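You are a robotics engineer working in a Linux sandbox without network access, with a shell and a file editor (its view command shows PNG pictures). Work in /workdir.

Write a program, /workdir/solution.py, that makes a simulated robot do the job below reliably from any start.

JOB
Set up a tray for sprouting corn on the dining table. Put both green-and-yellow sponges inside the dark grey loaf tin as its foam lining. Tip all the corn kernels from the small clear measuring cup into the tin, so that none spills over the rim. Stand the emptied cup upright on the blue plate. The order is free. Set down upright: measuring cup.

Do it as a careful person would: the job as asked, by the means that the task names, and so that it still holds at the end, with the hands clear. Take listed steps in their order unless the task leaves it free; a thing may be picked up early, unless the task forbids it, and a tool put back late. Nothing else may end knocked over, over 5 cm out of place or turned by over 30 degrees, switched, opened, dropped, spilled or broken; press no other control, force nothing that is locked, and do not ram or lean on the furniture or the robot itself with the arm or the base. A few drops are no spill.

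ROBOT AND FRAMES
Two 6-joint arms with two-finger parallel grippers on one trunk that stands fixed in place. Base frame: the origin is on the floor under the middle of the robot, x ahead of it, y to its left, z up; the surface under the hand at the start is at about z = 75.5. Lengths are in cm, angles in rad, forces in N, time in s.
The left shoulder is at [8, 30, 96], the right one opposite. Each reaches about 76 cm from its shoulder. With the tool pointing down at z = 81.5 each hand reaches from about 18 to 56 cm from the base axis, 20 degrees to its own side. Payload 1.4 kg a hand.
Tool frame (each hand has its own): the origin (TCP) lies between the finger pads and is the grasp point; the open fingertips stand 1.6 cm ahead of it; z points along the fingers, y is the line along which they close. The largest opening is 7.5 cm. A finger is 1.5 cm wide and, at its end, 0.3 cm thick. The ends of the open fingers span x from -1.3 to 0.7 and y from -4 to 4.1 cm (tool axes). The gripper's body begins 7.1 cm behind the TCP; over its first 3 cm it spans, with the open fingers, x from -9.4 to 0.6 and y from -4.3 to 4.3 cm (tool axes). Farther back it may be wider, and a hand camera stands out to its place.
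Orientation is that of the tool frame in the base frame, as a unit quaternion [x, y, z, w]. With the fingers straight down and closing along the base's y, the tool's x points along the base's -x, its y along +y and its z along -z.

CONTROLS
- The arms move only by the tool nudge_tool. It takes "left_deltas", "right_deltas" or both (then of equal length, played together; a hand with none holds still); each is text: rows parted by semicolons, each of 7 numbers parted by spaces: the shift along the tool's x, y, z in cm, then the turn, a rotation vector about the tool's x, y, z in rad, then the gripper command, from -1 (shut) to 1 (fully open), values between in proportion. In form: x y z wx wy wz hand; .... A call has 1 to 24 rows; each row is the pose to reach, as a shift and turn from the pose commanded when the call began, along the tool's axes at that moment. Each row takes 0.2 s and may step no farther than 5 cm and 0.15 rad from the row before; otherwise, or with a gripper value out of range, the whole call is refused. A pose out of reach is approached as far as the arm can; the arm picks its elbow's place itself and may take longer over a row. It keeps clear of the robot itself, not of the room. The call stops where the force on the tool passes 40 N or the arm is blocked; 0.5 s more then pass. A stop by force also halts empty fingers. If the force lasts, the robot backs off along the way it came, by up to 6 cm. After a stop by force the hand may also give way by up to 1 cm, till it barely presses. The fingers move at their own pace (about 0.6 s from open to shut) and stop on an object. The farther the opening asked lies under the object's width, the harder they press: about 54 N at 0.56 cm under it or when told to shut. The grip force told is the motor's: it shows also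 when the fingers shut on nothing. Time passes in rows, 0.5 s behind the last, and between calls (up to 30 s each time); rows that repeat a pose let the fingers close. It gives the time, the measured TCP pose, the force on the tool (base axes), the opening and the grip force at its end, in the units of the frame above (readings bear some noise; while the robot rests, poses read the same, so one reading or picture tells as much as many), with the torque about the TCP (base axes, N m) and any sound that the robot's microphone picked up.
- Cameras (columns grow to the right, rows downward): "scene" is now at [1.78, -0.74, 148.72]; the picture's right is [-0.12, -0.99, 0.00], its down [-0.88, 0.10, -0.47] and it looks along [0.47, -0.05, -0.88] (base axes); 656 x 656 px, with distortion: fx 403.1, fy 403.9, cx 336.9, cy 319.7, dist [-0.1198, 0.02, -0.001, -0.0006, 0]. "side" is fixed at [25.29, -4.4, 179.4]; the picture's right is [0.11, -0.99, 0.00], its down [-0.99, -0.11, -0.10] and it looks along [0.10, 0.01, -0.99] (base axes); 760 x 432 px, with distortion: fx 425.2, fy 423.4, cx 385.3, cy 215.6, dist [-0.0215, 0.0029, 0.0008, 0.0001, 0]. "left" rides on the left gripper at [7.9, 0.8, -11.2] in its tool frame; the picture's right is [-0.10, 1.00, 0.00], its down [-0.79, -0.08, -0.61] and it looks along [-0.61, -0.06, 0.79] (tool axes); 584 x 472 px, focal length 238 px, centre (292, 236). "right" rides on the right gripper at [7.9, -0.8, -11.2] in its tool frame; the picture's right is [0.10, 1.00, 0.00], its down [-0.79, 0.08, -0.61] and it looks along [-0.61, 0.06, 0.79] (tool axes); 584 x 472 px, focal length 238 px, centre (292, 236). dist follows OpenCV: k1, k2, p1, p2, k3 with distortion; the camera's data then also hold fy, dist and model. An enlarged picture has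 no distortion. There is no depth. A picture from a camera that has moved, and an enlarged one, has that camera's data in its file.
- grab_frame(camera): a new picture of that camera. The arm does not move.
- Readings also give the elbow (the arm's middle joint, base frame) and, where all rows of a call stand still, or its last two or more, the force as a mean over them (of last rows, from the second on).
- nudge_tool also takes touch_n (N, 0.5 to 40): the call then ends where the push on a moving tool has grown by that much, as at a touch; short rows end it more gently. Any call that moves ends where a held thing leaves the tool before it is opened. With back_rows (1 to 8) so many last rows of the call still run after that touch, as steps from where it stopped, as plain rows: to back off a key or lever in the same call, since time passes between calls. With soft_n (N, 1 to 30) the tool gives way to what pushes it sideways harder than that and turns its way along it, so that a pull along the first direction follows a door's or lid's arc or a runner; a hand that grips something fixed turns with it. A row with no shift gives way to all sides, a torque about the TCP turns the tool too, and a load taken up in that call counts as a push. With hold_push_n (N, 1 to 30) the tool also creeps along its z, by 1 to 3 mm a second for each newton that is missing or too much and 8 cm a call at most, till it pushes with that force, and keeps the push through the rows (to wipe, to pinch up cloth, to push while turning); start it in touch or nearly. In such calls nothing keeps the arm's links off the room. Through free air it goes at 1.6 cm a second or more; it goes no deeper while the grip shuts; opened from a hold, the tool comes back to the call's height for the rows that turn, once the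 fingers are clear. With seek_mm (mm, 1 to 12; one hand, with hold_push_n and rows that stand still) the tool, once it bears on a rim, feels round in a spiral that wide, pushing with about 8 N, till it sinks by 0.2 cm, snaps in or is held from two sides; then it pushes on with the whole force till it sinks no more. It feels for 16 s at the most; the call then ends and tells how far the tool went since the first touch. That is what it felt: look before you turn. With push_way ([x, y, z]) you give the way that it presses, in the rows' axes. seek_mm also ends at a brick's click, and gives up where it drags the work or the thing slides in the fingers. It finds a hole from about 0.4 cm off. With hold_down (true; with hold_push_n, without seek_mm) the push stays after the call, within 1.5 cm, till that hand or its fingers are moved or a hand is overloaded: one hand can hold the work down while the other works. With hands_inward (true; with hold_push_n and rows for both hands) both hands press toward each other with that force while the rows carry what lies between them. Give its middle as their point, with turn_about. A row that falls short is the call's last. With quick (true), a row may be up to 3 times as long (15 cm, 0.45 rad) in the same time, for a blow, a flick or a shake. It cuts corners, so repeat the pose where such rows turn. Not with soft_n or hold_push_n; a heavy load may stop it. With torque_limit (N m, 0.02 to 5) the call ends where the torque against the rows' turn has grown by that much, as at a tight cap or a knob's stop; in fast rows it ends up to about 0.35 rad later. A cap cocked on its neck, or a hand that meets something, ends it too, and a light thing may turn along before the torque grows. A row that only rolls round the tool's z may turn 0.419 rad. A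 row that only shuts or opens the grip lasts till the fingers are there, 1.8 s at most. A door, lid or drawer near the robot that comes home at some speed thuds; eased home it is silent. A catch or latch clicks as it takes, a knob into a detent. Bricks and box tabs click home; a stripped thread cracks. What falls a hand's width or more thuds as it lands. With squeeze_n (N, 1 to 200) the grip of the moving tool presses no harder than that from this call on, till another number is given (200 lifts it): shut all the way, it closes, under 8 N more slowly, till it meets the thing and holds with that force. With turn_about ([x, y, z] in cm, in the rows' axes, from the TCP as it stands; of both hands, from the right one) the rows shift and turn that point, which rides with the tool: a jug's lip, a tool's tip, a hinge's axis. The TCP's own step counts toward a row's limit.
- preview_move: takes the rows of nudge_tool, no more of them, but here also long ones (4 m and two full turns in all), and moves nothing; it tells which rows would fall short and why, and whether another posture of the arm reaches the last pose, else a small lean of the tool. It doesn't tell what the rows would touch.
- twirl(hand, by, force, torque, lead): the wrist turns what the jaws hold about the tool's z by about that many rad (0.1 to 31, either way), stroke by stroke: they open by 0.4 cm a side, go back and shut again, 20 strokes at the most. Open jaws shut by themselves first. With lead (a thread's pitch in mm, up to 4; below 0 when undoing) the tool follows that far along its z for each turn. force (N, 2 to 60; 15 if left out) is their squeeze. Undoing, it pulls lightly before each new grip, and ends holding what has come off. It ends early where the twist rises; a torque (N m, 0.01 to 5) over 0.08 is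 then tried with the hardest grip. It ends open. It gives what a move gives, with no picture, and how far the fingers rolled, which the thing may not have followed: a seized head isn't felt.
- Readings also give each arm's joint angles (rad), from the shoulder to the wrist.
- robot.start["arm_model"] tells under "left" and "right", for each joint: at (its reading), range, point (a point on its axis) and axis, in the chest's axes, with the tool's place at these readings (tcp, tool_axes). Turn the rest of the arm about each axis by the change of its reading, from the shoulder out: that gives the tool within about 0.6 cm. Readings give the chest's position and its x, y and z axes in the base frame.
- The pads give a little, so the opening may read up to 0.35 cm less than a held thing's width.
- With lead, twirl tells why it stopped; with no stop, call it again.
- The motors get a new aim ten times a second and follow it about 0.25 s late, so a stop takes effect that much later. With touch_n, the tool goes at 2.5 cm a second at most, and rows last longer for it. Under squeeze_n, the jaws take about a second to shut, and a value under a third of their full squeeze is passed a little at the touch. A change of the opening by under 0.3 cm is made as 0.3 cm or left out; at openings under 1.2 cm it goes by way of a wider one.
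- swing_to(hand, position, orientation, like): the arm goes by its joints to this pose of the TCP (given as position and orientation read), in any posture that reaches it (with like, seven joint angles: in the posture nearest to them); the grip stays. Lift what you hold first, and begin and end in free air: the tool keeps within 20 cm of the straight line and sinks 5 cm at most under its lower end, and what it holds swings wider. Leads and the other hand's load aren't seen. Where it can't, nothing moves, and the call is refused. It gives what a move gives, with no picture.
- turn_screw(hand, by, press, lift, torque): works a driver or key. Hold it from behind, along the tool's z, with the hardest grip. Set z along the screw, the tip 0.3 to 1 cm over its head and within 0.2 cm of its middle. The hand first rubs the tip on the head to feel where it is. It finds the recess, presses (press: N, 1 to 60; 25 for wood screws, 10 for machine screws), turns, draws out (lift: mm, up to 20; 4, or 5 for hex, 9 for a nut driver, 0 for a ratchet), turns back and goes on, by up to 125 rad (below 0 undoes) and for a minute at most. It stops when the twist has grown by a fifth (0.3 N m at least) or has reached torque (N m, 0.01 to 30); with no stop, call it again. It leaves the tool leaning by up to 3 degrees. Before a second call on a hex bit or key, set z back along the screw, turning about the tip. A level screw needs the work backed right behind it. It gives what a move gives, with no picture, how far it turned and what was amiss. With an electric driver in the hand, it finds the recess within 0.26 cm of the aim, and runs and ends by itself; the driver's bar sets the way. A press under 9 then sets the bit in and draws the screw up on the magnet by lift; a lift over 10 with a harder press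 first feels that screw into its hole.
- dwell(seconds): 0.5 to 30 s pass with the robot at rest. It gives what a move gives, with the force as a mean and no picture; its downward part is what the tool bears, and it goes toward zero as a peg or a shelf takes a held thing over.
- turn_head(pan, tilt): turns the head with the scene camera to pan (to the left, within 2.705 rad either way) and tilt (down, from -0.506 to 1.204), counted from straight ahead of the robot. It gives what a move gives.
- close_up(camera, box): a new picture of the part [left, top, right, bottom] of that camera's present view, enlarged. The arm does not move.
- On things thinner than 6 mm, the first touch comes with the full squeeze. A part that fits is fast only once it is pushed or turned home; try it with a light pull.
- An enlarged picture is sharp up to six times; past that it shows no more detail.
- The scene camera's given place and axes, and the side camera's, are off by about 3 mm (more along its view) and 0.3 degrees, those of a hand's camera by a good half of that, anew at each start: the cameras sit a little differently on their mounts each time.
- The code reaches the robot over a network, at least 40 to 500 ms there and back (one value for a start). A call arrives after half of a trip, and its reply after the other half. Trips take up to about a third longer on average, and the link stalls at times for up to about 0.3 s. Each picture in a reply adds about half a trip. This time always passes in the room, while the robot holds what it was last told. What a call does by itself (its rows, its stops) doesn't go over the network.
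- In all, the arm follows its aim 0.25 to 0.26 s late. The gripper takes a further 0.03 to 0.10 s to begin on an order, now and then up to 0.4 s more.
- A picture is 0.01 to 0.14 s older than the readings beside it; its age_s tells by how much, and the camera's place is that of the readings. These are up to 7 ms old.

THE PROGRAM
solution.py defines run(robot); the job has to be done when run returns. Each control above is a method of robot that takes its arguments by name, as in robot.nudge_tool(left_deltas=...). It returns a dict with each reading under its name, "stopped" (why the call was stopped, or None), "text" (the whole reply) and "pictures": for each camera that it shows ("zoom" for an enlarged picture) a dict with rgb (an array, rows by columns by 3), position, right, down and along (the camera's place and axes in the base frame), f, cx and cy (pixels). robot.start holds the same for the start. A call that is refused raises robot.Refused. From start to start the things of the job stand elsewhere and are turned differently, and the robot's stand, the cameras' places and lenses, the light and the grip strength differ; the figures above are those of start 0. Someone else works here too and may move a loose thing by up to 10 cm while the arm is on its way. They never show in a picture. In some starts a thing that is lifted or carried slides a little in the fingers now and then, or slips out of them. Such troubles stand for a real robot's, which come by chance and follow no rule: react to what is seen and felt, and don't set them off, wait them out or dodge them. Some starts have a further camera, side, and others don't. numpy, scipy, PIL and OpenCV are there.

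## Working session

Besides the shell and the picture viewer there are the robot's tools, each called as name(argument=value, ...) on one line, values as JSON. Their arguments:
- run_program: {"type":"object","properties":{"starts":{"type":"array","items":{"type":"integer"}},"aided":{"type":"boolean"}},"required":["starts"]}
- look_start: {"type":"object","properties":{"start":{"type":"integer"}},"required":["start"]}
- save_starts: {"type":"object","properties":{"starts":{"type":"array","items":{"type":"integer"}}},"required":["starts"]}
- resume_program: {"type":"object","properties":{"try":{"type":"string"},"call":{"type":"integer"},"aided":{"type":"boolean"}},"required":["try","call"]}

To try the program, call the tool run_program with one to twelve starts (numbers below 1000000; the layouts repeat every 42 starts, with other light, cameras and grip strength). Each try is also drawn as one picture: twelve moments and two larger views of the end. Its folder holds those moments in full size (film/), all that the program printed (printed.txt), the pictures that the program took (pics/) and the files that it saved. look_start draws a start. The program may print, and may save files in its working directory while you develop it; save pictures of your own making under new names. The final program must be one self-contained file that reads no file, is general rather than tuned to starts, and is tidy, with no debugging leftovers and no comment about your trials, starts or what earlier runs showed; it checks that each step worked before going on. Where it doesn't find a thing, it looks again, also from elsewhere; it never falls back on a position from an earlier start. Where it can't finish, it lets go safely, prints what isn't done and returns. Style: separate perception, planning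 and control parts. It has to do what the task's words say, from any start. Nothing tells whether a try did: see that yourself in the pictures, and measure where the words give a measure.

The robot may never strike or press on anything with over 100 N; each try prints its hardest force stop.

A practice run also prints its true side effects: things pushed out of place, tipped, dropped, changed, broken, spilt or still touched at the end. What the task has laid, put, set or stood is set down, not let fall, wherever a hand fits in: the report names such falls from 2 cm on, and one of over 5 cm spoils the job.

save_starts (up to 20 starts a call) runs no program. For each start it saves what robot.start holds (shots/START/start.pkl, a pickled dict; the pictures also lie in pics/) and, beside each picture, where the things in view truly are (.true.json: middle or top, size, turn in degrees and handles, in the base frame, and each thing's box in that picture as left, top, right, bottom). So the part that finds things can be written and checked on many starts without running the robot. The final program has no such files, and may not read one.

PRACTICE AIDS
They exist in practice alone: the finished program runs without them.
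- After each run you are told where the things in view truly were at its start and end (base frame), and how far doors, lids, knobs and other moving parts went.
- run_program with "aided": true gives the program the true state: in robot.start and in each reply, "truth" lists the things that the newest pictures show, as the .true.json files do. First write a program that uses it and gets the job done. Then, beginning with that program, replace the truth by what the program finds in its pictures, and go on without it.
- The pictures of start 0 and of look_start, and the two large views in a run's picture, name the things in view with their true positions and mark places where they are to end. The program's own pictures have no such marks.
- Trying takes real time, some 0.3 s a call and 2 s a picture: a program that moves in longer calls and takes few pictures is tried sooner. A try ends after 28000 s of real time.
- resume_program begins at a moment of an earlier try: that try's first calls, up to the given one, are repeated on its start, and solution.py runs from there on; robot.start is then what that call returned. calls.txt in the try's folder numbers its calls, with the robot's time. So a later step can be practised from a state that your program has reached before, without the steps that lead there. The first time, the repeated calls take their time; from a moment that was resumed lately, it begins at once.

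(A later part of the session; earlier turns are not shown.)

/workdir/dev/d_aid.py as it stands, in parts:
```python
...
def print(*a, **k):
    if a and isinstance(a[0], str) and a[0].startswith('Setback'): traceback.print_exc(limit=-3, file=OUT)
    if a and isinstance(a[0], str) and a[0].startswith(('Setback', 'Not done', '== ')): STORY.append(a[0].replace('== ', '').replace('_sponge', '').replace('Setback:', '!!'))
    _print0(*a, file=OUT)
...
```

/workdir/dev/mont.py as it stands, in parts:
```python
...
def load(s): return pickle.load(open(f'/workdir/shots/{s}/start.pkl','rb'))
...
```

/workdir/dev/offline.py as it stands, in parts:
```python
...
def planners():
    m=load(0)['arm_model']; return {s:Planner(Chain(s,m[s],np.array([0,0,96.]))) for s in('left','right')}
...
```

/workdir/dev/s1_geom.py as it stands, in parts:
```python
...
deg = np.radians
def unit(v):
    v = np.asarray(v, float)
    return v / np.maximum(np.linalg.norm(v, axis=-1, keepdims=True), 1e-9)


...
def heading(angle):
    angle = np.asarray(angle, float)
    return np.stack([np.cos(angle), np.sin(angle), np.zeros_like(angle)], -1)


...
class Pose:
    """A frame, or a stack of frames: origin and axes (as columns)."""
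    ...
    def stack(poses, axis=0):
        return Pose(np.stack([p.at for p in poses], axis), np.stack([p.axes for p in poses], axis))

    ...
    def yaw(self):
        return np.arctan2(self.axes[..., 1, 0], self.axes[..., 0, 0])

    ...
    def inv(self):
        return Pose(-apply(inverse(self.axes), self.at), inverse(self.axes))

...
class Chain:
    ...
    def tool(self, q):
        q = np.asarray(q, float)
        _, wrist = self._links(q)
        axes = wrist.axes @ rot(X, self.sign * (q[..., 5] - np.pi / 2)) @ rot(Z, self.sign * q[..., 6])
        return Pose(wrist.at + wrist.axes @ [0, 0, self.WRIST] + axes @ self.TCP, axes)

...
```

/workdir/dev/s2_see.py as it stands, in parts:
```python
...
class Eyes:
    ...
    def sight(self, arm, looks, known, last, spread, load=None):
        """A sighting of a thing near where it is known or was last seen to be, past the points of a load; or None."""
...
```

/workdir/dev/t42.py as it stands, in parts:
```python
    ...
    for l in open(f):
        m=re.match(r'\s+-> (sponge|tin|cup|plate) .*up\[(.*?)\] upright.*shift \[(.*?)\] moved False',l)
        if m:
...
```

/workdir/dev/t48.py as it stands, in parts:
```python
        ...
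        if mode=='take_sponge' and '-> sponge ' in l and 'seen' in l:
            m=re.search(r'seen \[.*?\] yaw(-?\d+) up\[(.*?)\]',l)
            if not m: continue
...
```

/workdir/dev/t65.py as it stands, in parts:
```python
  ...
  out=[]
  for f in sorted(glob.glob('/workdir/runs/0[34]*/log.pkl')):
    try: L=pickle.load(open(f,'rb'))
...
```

View /tmp/a.png

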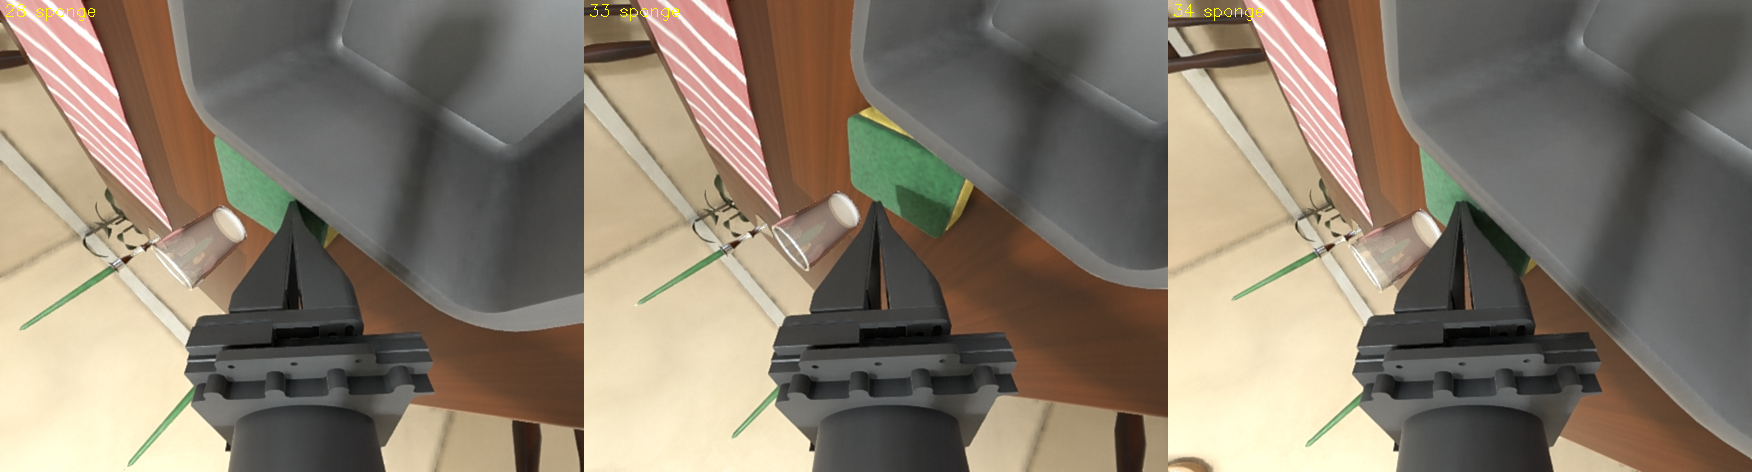

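```bash
cd /workdir/dev; sed -n '/^class Sighting/,/^class Eyes/p' s2_see.py; cat > t66.py <<'E'
from offline import *
import glob,re
PL=planners(); D={}
num=r'\[\s*([-\d.e ]+?)\s*\]'
def vec(s): return np.array([float(x) for x in s.split()])
for f in sorted(glob.glob('/workdir/runs/0[34]*/log.pkl')):
    try: L=pickle.load(open(f,'rb'))
    except Exception: continue
    last=None; R=[]
    for l in open(f.replace('pkl','txt')):
        m=re.match(r'\s+shot (\d+) (left|right) (\w+)',l)
        if m: last=L[int(m.group(1))]
        m=re.match(r'\s+-> (sponge|tin|cup|plate) .*seen '+num+r' yaw(-?\d+) up'+num+' upright',l)
        if m and last is not None and last['tag']==m.group(1) and 'moved False' in l:
            kind=m.group(1); known=Pose(*[a for a in last['args'] if isinstance(a,tuple) and len(a)==2][0])
            up=unit(vec(m.group(4))); x=heading(deg(float(m.group(3)))); x[2]=-(x[:2]@up[:2])/up[2]; x=unit(x)
            seen=Pose(vec(m.group(2)),np.stack([x,np.cross(up,x),up],1))
            a=last['arms'][last['cam']]; tool=Pose(*a['tool'])
            if abs(known.axes[2,2])<0.99 or np.trace(seen.axes.T@known.axes)<2.8: last=None; continue
            true=known@seen.inv()@tool
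            R.append((last['cam'],kind,a['q'],np.r_[true.at-tool.at,Rotation.from_matrix(true.axes@tool.axes.T).as_rotvec()],known.at,tool.at)); last=None
    D[f.split('/')[3]]=R
pickle.dump(D,open('/tmp/sight.pkl','wb'))
mx={}
for k,R in D.items():
    for side in('left','right'):
        E=np.array([r[3] for r in R if r[0]==side and r[1]=='sponge'])
        if len(E)>2: mx[k[4:],side]=(np.median(E[:,2]),np.sort(E[:,2])[1],np.sort(E[:,2])[-2],np.median(np.linalg.norm(E[:,3:5],axis=1)),np.sort(np.linalg.norm(E[:,:2],axis=1))[-2])
M=np.array(list(mx.values())); print(len(M)); print(np.quantile(M,[0,.02,.05,.1,.5,.9,.95,.98,1],axis=0))
for k in sorted(mx,key=lambda k:mx[k][1])[:8]: print(k,np.array(mx[k]))
E
python3 t66.py
```

```text
class Sighting:
    """A thing as a hand camera shows it. The hand is not quite where it is read, so the thing seems shifted and tilted."""
    known: Pose
    seen: Pose
    tool: Pose
    leeway: float = 4.0       # the largest shift that is put down to the camera's error

    @property
    def tilt(self):
        return Rotation.from_rotvec(np.cross(UP, self.seen.axes @ self.known.axes.T @ UP)).as_matrix()

    @property
    def upright(self):
        """The thing's pose without the seeming tilt."""
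        return Pose(self.tool.at + (self.seen.at - self.tool.at) @ self.tilt, self.tilt.T @ self.seen.axes)

    @property
    def moved(self):
        turn = Rotation.from_matrix(self.upright.axes @ self.known.axes.T).magnitude()
        return max(np.linalg.norm((self.upright.at - self.known.at)[:2]), turn / deg(4.5)) > self.leeway

    def seen_from(self, tool):
        """How the thing is to seem once the hand has gone on to another pose."""
        return Pose(tool.at + self.tilt @ (self.upright.at - tool.at), self.seen.axes)

    def corrected(self, tools):
        """The readings at which the hand truly has the poses that were planned for the known thing."""
        goals = self.upright @ self.known.inv() @ tools
        return Pose(goals.at, self.tilt @ goals.axes)


class Eyes:
76
[[-2.45 -4.4  -1.86  0.01  0.29]
 [-1.77 -2.54 -1.26  0.01  0.31]
 [-1.06 -1.67 -0.76  0.01  0.34]
 [-0.96 -1.46 -0.69  0.02  0.54]
 [-0.2  -0.47  0.02  0.03  0.9 ]
 [ 0.62  0.32  0.96  0.06  1.41]
 [ 0.83  0.57  1.21  0.07  1.87]
 [ 1.09  0.82  1.34  0.1   2.38]
 [ 1.17  1.08  1.54  0.14  2.98]]
('start70', 'left') [-2.36 -4.4  -1.86  0.14  1.19]
('start280', 'left') [-2.45 -3.3  -1.54  0.13  1.29]
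('start299', 'right') [-0.22 -1.77  0.1   0.01  1.3 ]
('start257', 'right') [-0.29 -1.68 -0.06  0.02  1.52]
('start215', 'right') [-0.7  -1.66 -0.29  0.01  1.24]
('start288', 'right') [-1.17 -1.66 -0.75  0.06  0.6 ]
('start246', 'right') [-1.17 -1.62 -0.75  0.06  0.72]
('start85', 'left') [-0.81 -1.53 -0.68  0.06  0.64]/workdir/dev/t66.py:16: RuntimeWarning: divide by zero encountered in scalar divide
  up=unit(vec(m.group(4))); x=heading(deg(float(m.group(3)))); x[2]=-(x[:2]@up[:2])/up[2]; x=unit(x)
all:42: RuntimeWarning: invalid value encountered in divide
```

```bash
cd /workdir/dev; ls; cat build.sh; wc -l s*.py
```

```text
build.sh
cl.sh
d_aid.py
d_collect.py
d_drag.py
d_head.py
d_probe.py
d_push.py
d_rel.py
d_sab.py
d_swing.py
e1.py
e2.py
e3.py
e4.py
e5.py
e6.py
e7.py
e8.py
ed.py
ex1.py
ex2.py
exlib.py
kin.py
lg.py
mont.py
mv.sh
offline.py
p_geom.py
pm.py
pr.sh
replay.py
s0_head.py
s1_geom.py
s2_old.py
s2_see.py
s3_plan.py
s4_ctl.py
s5_job.py
st.sh
sv.py
t10.py
t11.py
t12.py
t13.py
t14.py
t15.py
t16.py
t16b.py
t17.py
t18.py
t19.py
t20.py
t21.py
t22.py
t23.py
t24.py
t25.py
t26.py
t27.py
t28.py
t3.py
t30.py
t31.py
t32.py
t33.py
t34.py
t35.py
t36.py
t37.py
t38.py
t39.py
t4.py
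t40.py
t41.py
t42.py
t43.py
t44.py
t45.py
t46.py
t47.py
t48.py
t49.py
t5.py
t50.py
t51.py
t52.py
t6.py
t60.py
t61.py
t62.py
t63.py
t64.py
t65.py
t66.py
t7.py
t8.py
t9.py
tab.py
tab2.py
#!/bin/bash
cd /workdir/dev
{ cat s0_head.py; echo; cat s1_geom.py; echo; echo; cat s2_see.py s3_plan.py s4_ctl.py s5_job.py "$@"; } > /workdir/solution.py
python3 -m py_compile /workdir/solution.py && wc -l /workdir/solution.py
    16 s0_head.py
   341 s1_geom.py
   182 s2_old.py
   582 s2_see.py
   503 s3_plan.py
   166 s4_ctl.py
   339 s5_job.py
     6 sv.py
  2135 total
```

```bash
cd /workdir/dev; cat s4_ctl.py
```

```text
# ======================================================================================
# Control
# ======================================================================================

class Setback(Exception):
    """A step did not work out; the job looks again and plans anew."""


def difference(goal, pose):
    """The shift and turn, in base axes, that lead from a pose to a goal."""
    return np.r_[goal.at - pose.at, Rotation.from_matrix(goal.axes @ pose.axes.T).as_rotvec()]


def legs(path, step, turn):
    """The lengths of a path's legs, in rows of at most `step` cm and `turn` rad."""
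    turns = Rotation.from_matrix(path.axes)
    return np.maximum(np.linalg.norm(np.diff(path.at, axis=0), axis=1) / step, (turns[1:] * turns[:-1].inv()).magnitude() / turn)


def poses_along(path, lengths, shares):
    """The poses at the given shares of a path whose legs have these lengths."""
    progress = np.r_[0.0, np.cumsum(lengths + 1e-6)]
    stops = np.minimum(shares, 1.0) * progress[-1]
    at = np.stack([np.interp(stops, progress, values) for values in path.at.T], -1)
    return Pose(at, Slerp(progress, Rotation.from_matrix(path.axes))(stops).as_matrix())


def rows_along(chain, path, step, turn):
    """Poses along a path, one for each row: within reach, slow near full stretch, and eased at both ends."""
    lengths = legs(path, step, turn)
    q = chain.attainable(poses_along(path, lengths, np.linspace(0, 1, 2 + int(8 * lengths.sum()))))
    path = chain.tool(q)
    lengths = np.maximum(legs(path, step, turn), np.abs(np.diff(q, axis=0)).max(1) / (1.3 * turn))
    lengths *= np.maximum(0.7 / chain.bend(q[1:]), 1.0)
    rows = np.arange(np.ceil(lengths.sum() + 1.6))
    speeds = np.minimum(np.minimum(rows, rows[::-1]) + 1, 2.5)
    return poses_along(path, lengths, np.cumsum(speeds) / speeds.sum())


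class Arm:
    """Drives one arm. `tool` is where the hand is read to be, `aim` where it has been told to be."""
    FAST, STEADY, SLOW, POURING = (4.5, 0.12), (2.5, 0.1), (1.0, 0.05), (1.0, 0.035)   # cm and rad a row
    MOST_OFFSET = np.array([2.0, 2.0, 2.5, 0.08, 0.08, 0.08])

    def __init__(self, robot, side):
        self.robot, self.side = robot, side
        self.chain = Chain(side, robot.start["arm_model"][side], np.array(robot.start["chest position"], float))
        self.planner = Planner(self.chain)
        self.read(robot.start)
        self.aim, self.jaws, self.parked = self.tool, 1.0, False
        self.adrift = False                               # after a stop, the aim is known only roughly
        self.taken_at, self.laden_hull = None, None       # of the last thing taken

    def read(self, reply):
        def value(name):
            return np.array(reply[f"{self.side}_{name}"], float)

        self.tool = Pose(value("position"), Rotation.from_quat(value("orientation")).as_matrix())
        self.q = value("joint angles")
        self.opening, self.squeeze = float(value("gripper_width")), float(value("gripper_force"))

    def _play(self, poses, **options):
        """Run the first of the poses as the rows of one call; tells the poses that are left and whether it was cut short."""
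        local = self.aim.inv() @ poses[:24]
        rows = np.c_[local.at, Rotation.from_matrix(local.axes).as_rotvec(), np.full(len(local), self.jaws)]
        jumps = np.flatnonzero(np.linalg.norm(np.diff(rows[:, 3:6], axis=0), axis=1) > 0.148)
        count = jumps[0] + 1 if len(jumps) else len(rows)
        text = "; ".join(" ".join(f"{value:.4f}" for value in row) for row in rows[:count])
        try:
            reply = self.robot.nudge_tool(**{f"{self.side}_deltas": text}, **options)
        except self.robot.Refused as refusal:
            raise Setback(f"a move was refused: {refusal}") from refusal
        self.read(reply)
        stop = reply["stopped"]
        self.aim, self.adrift = (self.tool, True) if stop else (poses[count - 1], self.adrift)
        if stop and not ("held thing" in stop and self.holds_something):
            raise Setback(f"the {self.side} arm was stopped: {stop}")
        done = np.linalg.norm(poses.at[:count] - self.tool.at, axis=1).argmin() + 1 if stop else count
        return poses[done:], bool(stop)

    def move(self, *parts, pace=STEADY):
        """Command the hand through poses or stacks of poses."""
        poses, afresh = Pose.chain(parts), True
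        while len(poses):
            poses, afresh = self._play(rows_along(self.chain, Pose.chain([self.aim, poses]), *pace) if afresh else poses)

    def track(self, *parts, pace=STEADY):
        """Like move, but making up for the sag and lag that the hand has now."""
        offset = np.clip(difference(self.aim, self.tool), -self.MOST_OFFSET, self.MOST_OFFSET)
        path = Pose.chain(parts)
        self.move(Pose(path.at + offset[:3], Rotation.from_rotvec(offset[3:]).as_matrix() @ path.axes), pace=pace)

    def settle(self, goal, tries=1):
        """Bring the hand slowly to a pose by its readings."""
        for _ in range(tries):
            self.track(goal, pace=self.SLOW)
            if alike(goal, self.tool, 0.4, 0.05):
                break

    @property
    def borne(self):
        """How far the hand stays above its aim."""
        return self.tool.at[2] - self.aim.at[2]

    def lower_to_rest(self, depth):
        """Lower the hand till its load is borne and it stays behind, then ease off; tells whether that came to pass."""
        lag = max(self.borne, 0.3)
        for _ in range(int(np.ceil(depth / 0.8))):
            self.move(self.aim.moved(-0.8 * UP), pace=self.SLOW)
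            pressed = self.borne - lag
            if pressed > 0.9:
                self.move(self.aim.moved(pressed * UP), pace=self.SLOW)
                return True
        return False

    def set_jaws(self, opening, squeeze=None):
        jaws = 2.0 * opening / OPENING - 1.0
        if jaws != self.jaws:
            self.jaws = jaws
            self._play(self.aim[None], **({} if squeeze is None else {"squeeze_n": squeeze}))

    def take(self, laden_hull, opening, squeeze=None):
        self.taken_at, self.laden_hull = self.tool, laden_hull
        self.set_jaws(opening, squeeze)

    @property
    def holds_something(self):
        return self.jaws < 0.5 and self.opening > 1.5 and self.squeeze > 1.0

    def lift_load(self):
        """Raise what is held above the things on the table, and right it as it stood when it was taken."""
        self.rise(max(self.taken_at.at[2] + TIN_HEIGHT + 4.0 - self.tool.at[2], 3.0))
        leaning = self.tool.axes @ self.taken_at.axes.T @ UP
        turn = unit(np.cross(leaning, UP)) * np.arccos(np.clip(leaning[2], -1.0, 1.0))
        self.move(Pose(self.aim.at, Rotation.from_rotvec(turn).as_matrix() @ self.aim.axes))

    def wait(self, seconds):
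        self.read(self.robot.dwell(seconds=seconds))

    def rise(self, height, pace=STEADY):
        self.move(self.planner.raised(self.tool, height), pace=pace)

    def travel(self, world, goal, hull, pace=FAST):
        """Go to a tool pose through free air."""
        way = self.planner.route(world, self.q, self.chain.joints(goal)[0], hull)
        self.move(self.chain.tool(way[:-1]), goal, pace=pace)
        self.parked = False

    def fold(self):
        """From the start, draw the hand in and fold the arm up in its own plane."""
        way = np.concatenate([np.linspace(self.q, TUCK, 8)[1:], np.linspace(TUCK, REST, 8)[1:]])
        self.move(self.chain.tool(way), pace=self.FAST)
        self.parked = True

    def park(self, world):
        rest = self.chain.tool(REST)
        if not self.parked:
            self.travel(world, rest, hand_hull(self.opening))
            self.parked = True
        if self.adrift:
            with suppress(self.robot.Refused):
                self.read(self.robot.swing_to(hand=self.side, position=rest.at.tolist(), like=REST.tolist(),
                                              orientation=Rotation.from_matrix(rest.axes).as_quat().tolist()))
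                self.aim, self.adrift = rest, False
```

```bash
cd /workdir/dev; cat s5_job.py
```

```text
# ======================================================================================
# The job
# ======================================================================================

SPONGE_PINCH = 5.0        # opening of the jaws
CUP_SQUEEZE = 15.0        # N


def expect(value, complaint):
    if value is None or value is False:
        raise Setback(complaint)
    return value


def in_place(sighting, name):
    expect(sighting is not None and not sighting.moved, f"{name} is not where it was")
    return sighting


class Job:
    def __init__(self, robot):
        self.arms = {side: Arm(robot, side) for side in ("left", "right")}
        self.planners = {side: arm.planner for side, arm in self.arms.items()}
        self.eyes = Eyes(robot, list(self.arms.values()))
        self.world = World()
        self.slides = 0       # since a sponge was last carried
        self.lining = ()      # the sponges' poses in the tin, once corn lies on them

    def do(self):
        """Survey the table and do the next step, till all is done or the tries for it are used up."""
        tries = {self.topple_sponge: 5, self.advance_sponge: 14, self.empty_cup: 5}
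        for arm in self.arms.values():
            arm.fold()
        for _ in range(sum(tries.values()) + 3):
            try:
                self.survey()
                step = next((step for step in self.open_steps() if tries[step]), None)
                if step is None:
                    break
                tries[step] -= 1
                step()
            except (Setback, ValueError, cv2.error) as why:
                print(f"Setback: {why}.")
                self.let_go()
        for shortcoming in self.shortcomings():
            print(f"Not done: {shortcoming}.")

    def loose_sponges(self):
        """The flat sponges that are not in the tin, the nearest first."""
        loose = [s for s in self.world.sponges if lies_flat(s) and not self.world.in_tin(s)]
        return sorted(loose, key=lambda s: min(p.distance(s.at) for p in self.planners.values()))

    def cup_is_done(self):
        return self.world.on_plate(self.world.cup) and not self.world.corn

    def open_steps(self):
        if self.world.tin and not all(map(lies_flat, self.world.sponges)):
            yield self.topple_sponge
        if self.world.tin and self.loose_sponges():
            yield self.advance_sponge
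        if self.world.tin and self.world.cup and self.world.plate and not self.cup_is_done():
            yield self.empty_cup

    def shortcomings(self):
        texts = {self.topple_sponge: "a sponge does not lie flat", self.advance_sponge: "a sponge is not in the tin",
                 self.empty_cup: "the cup does not stand empty on the plate"}
        return [f"{name} was not found" for name in self.world.missing()] + [texts[step] for step in self.open_steps()]

    def survey(self):
        for arm in self.arms.values():
            arm.park(self.world)
        self.world = self.eyes.survey(self.lining)
        if self.world.tin and len(self.world.sponges) < 2:
            self.look_round_tin()

    def look_round_tin(self):
        """Look with a hand camera for a sponge that the head cannot see."""
        arm = self.by_distance(self.world.tin.at)[0]
        arm.travel(self.world, expect(arm.planner.lookout(self.world), "no way to look round the tin"), hand_hull(arm.opening))
        self.world = self.eyes.sponges_round(arm, self.world)
        arm.park(self.world)

    def let_go(self):
        """Set down what is still held, and lift the hands clear."""
        for arm in self.arms.values():
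            if not arm.parked:
                arm.planner.mishaps.append(arm.tool)
                if arm.holds_something:
                    self.put_down(arm)
                with suppress(Setback):
                    arm.rise(HOVER)

    def put_down(self, arm):
        """Stand a load on a free part of the table or, with no way to one, on what is under it."""
        level = arm.taken_at.at[2]
        with suppress(Setback):
            arm.lift_load()
            arm.track(expect(arm.planner.way_down(self.world, arm.tool, level, arm.laden_hull), "no free place"))
        with suppress(Setback):
            arm.lower_to_rest(arm.tool.at[2] - level + 3.0)
        with suppress(Setback):
            arm.set_jaws(OPENING)

    def sight_tin(self, arm, load, last=None):
        """A sighting of the tin; where it has been moved, the world follows."""
        tin = expect(self.eyes.tin(arm, load, self.world.tin, last), "the tin is out of sight")
        if tin.moved:
            self.world = self.world.with_tin(levelled(tin.upright, TABLE))
        return tin

    def sight_plate(self, arm, load, last=None):
        plate = expect(self.eyes.plate(arm, load, self.world.plate, last), "the plate is out of sight")
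        if plate.moved:
            self.world = replace(self.world, plate=levelled(plate.upright, TABLE))
        return plate

    def by_distance(self, place):
        return sorted(self.arms.values(), key=lambda arm: arm.planner.distance(place))

    # ---- sponges ----

    def topple_sponge(self):
        sponge = next(s for s in self.world.sponges if not lies_flat(s))
        side, slide = topple_plan(self.planners, self.world, sponge)
        self.slide_sponge(self.arms[side], sponge, expect(slide, "a standing sponge is out of reach"))

    def advance_sponge(self):
        """Carry a sponge into the tin, or first slide it to where it can be taken."""
        for relief, sponge in itertools.product((0.0, 0.7, 1.4, 2.1), self.loose_sponges()):
            planners = {side: replace(p, spare=p.spare - relief) for side, p in self.planners.items()}
            side, plan = sponge_plan(planners, self.world, sponge, 0.3 + 0.4 * self.slides)
            arm = self.arms[side]
            if isinstance(plan, Slide):
                self.slides += 1
                return self.slide_sponge(arm, sponge, plan)
            if plan is not None:
                self.slides = 0
                return self.lay_sponge(arm, self.take_sponge(arm, sponge, plan))
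        raise Setback("a sponge is out of reach")

    def slide_sponge(self, arm, sponge, slide):
        def sighted(last):
            seen = in_place(self.eyes.sponge(arm, sponge, last) or last, "a sponge")
            return seen, arm.planner.within_reach(seen.corrected(slide.tools))

        arm.set_jaws(0.0)
        arm.travel(self.world, slide.tools[0], hand_hull(0.0))
        seen, tools = sighted(None)
        arm.settle(tools[1].moved(0.0 if slide.from_above else 2.5 * UP), 2)
        seen, tools = sighted(seen)
        if slide.from_above:
            for _ in range(3):
                arm.track(tools[2].moved(-DRAG_DEPTH * UP), pace=arm.SLOW)
                seen, tools = sighted(seen)
                if arm.tool.at[2] < tools.at[2, 2] - 0.1 or arm.borne > 2.0:
                    break
            ease = max(arm.borne - DRAG_DEPTH - 1.0, 0.0) * UP
            arm.move(tools[2:].moved(arm.aim.at + ease - tools.at[2]), pace=arm.SLOW)
        else:
            arm.settle(tools[1], 2)
            seen, tools = sighted(seen)
            for part in (tools[1:4], tools[4:]):
                arm.track(part, pace=arm.SLOW)
            arm.move(arm.tool.moved(1.2 * unit(tools.at[-2] - tools.at[-1])))
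        arm.rise(HOVER)

    def straddle(self, arm, sponge, grip):
        """Lower the open fingers beside a sponge in stages, each only when they are seen to be in line with it."""
        heights, stage = (GRIP_DEPTH + 0.8, GRIP_DEPTH - 0.8, 0.0), 0
        seen = in_place(self.eyes.sponge(arm, sponge), "a sponge")
        for _ in range(8):
            goal = seen.corrected(grip).moved(heights[stage] * UP)
            if arm.chain.joints(goal)[1] < 0.0:
                break
            arm.settle(goal)
            before, seen = seen, in_place(self.eyes.sponge(arm, sponge, seen) or (seen if stage == 2 else None), "a sponge")
            miss = (arm.tool.at - seen.corrected(grip).at) @ seen.upright.axes
            tipped = (seen.tilt - before.tilt)[:, 2] @ sponge.axes[:, 1]
            if stage > 0 and abs(tipped) > 0.07:          # toward a finger that has landed on its edge
                seen, stage, grip = before, 0, grip.moved(0.25 * np.sign(tipped) * sponge.axes[:, 1])
            elif abs(miss[1]) > (0.3, 0.55, 0.9)[stage]:
                stage = 0
            elif stage < 2:
                stage += 1
            elif miss[2] < 0.6:
                return
        arm.planner.spare += 1.5
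        raise Setback("the fingers did not get round a sponge")

    def take_sponge(self, arm, sponge, grip):
        """Lift a sponge; tells its pose in the hand."""
        held = grip.inv() @ sponge
        arm.set_jaws(OPENING)
        arm.travel(self.world, grip.moved(HOVER * UP), hand_hull(OPENING))
        self.straddle(arm, sponge, grip)
        self.world = self.world.without(sponge)
        arm.take(np.concatenate([hand_hull(SPONGE_PINCH), carried(sponge_hull(), held)]), SPONGE_PINCH)
        arm.rise(TIN_HEIGHT + 3.0)
        expect(arm.holds_something, "a sponge did not come up with the hand")
        return expect(self.eyes.held_sponge(arm, held), "a sponge is not held as it should be")

    def lay_sponge(self, arm, held):
        """Carry the held sponge into the tin, starting over where the tin is moved or the sponge slides."""
        for _ in range(4):
            tool = expect(lining_pose(self.planners, arm.side, self.world, held), "no way to lay the sponge as it is held")
            arm.travel(self.world, arm.planner.raised(tool, TIN_HEIGHT + 3.3)[-1], arm.laden_hull, arm.STEADY)
            goal, held = self.line_up(arm, tool, held)
            if goal is not None:
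                arm.settle(goal.moved((arm.tool.at[2] - goal.at[2]) / 2 * UP))
                arm.settle(goal)
                spot = tool @ held
                above_floor = spot.at[2] - half_height(spot.axes) - TABLE - TIN_FLOOR
                arm.lower_to_rest(above_floor + arm.tool.at[2] - goal.at[2] - 0.8)
                return self.release_sponge(arm, held)
            arm.rise(2.5)
        raise Setback("the tin or the sponge does not stay in place")

    def line_up(self, arm, tool, planned):
        """Bring the sponge down to the rim, in line with the spot where `tool` would lay it as planned.

        Tells the readings at which to let go, or None where that plan no longer fits, and the present hold.
        """
        spot, held, tin, low = tool @ planned, planned, None, False
        at_rim = TABLE + TIN_HEIGHT + half_height(spot.axes) - spot.at[2]
        for look in range(7):
            expect(arm.holds_something, "the sponge is not in the hand")
            held = self.eyes.held_sponge(arm, planned) or held
            tin = self.sight_tin(arm, held.outer(SPONGE_BODY), tin)
            if tin.moved or not alike(held, planned, 1.0, deg(10)):
                return None, held
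            goal = tin.corrected(tool.moved(spot.at - (tool @ held).at))
            miss = np.abs((arm.tool.at - goal.at) @ self.world.tin.axes)
            if look == 6 or low and miss[0] < 0.7 and miss[1] < 0.35:
                return goal, held
            low = look % 2 == 1
            arm.settle(goal.moved((at_rim + (0.7 if low else 2.0)) * UP))

    def release_sponge(self, arm, held):
        """Open the jaws as far as the tin's walls allow while the hand rises, and see that the sponge stays behind."""
        down = arm.aim
        for twist in (0.0, 0.1, -0.1):
            arm.move(Pose(down.at, rot(Z, twist) @ down.axes), pace=arm.SLOW)
            arm.set_jaws(RELEASE_OPENING)
            arm.move(arm.tool.moved(1.8 * UP), pace=arm.SLOW)
            arm.set_jaws(OPENING)
            arm.rise(TIN_HEIGHT, arm.SLOW)
            if not self.eyes.sponge_in_hand(arm, held):
                return
        raise Setback("a sponge sticks between the fingers")

    # ---- cup ----

    def empty_cup(self):
        for arm in self.by_distance(self.world.cup.at):
            _, grip, cup = arm.planner.best_cup_plan(self.world)
            if grip is not None:
                self.take_cup(arm, grip, cup)
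                self.pour(arm, grip)
                return self.stand_cup(arm, grip)
        raise Setback("the cup is out of reach")

    def carry_plan(self, arm, plan, taken, complaint):
        """Plan the held cup's next way by the grip that it has slid to, else by the one it was taken with: grip and plan."""
        expect(arm.holds_something, "the cup is not in the hand")
        for grip in (self.eyes.held_cup(arm, taken.inv()).inv(), taken):
            found = plan(self.world, levelled(arm.tool @ grip.inv()), grip)
            if found is not None:
                return grip, *found
        raise Setback(complaint)

    def take_cup(self, arm, grip, cup):
        arm.set_jaws(OPENING)
        arm.travel(self.world, (cup @ grip).moved(9.0 * UP), hand_hull(OPENING))
        seen = in_place(self.eyes.cup(arm, cup), "the cup")
        for height in (5.0, 0.0, 0.0):
            arm.settle(seen.corrected(cup @ grip).moved(height * UP), 2)
            seen = in_place(self.eyes.cup(arm, cup, seen), "the cup")
            if np.linalg.norm(seen.corrected(cup @ grip).at - arm.tool.at) < 0.5:
                break
        self.world = replace(self.world, cup=None)
        arm.take(arm.planner.laden_hull(grip), 0.0, CUP_SQUEEZE)
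        expect(abs(arm.opening - 4.7) < 0.8, "the fingers did not shut on the cup")
        arm.rise(CARRY_HEIGHT - cup.at[2])

    def pour(self, arm, taken):
        """Tilt the cup over the tin as far as the corn stays in, see that the tin is still there, and tip it out."""
        dry = int((POUR_TILTS < deg(75)).sum())
        for _ in range(4):
            grip, way, cups = self.carry_plan(arm, arm.planner.best_pour, taken, "no way to pour")
            load = grip.inv().outer(CUP_BODY)
            arm.move(way @ grip)
            tin = self.sight_tin(arm, load)
            if tin.moved:
                continue
            tools = levelled(tin.upright, TABLE) @ self.world.tin.inv() @ cups @ grip
            arm.track(tools[:dry])
            later = self.sight_tin(arm, load)
            if not later.moved and alike(later.upright, tin.upright, 2.5, deg(12)):
                if sum(map(self.world.in_tin, self.world.sponges)) == 2:
                    self.lining = [self.world.tin.inv() @ sponge for sponge in self.world.sponges]
                return self.tip_out(arm, tools, dry)
            arm.track(tools[:dry][::-1])
        raise Setback("the tin does not stay in place")

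    @staticmethod
    def tip_out(arm, tools, dry):
        for first in range(dry, len(tools), 2):
            arm.track(tools[first:first + 2], pace=arm.POURING)
        arm.wait(0.5)
        arm.track(tools[[-2, -1, -2, -1, -1]], pace=arm.FAST)
        arm.wait(1.0)
        arm.track(tools[::-1])

    def stand_cup(self, arm, taken):
        for _ in range(4):
            grip, way, cup = self.carry_plan(arm, arm.planner.to_plate, taken, "no way to the plate")
            arm.move(way @ grip)
            if self.hover_over_plate(arm, cup, grip):
                expect(arm.lower_to_rest(4.5), "the cup did not come to rest on the plate")
                arm.set_jaws(OPENING)
                return arm.rise(9.0)
            arm.rise(CARRY_HEIGHT - (arm.tool @ grip.inv()).at[2])
        raise Setback("the plate does not stay in place")

    def hover_over_plate(self, arm, cup, grip):
        """Bring the held cup to just above its pose on the plate; tells whether the plate is still under it."""
        load = grip.inv().outer(CUP_BODY)
        plate = self.sight_plate(arm, load)
        for height, tries in ((4.0, 2), (1.3, 1)):
            if not plate.moved:
                arm.settle(plate.corrected(cup @ grip).moved(height * UP), tries)
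                plate = self.sight_plate(arm, load, plate)
        return not plate.moved and np.linalg.norm((plate.corrected(cup @ grip).at - arm.tool.at)[:2]) < 2.0


def run(robot):
    Job(robot).do()
```

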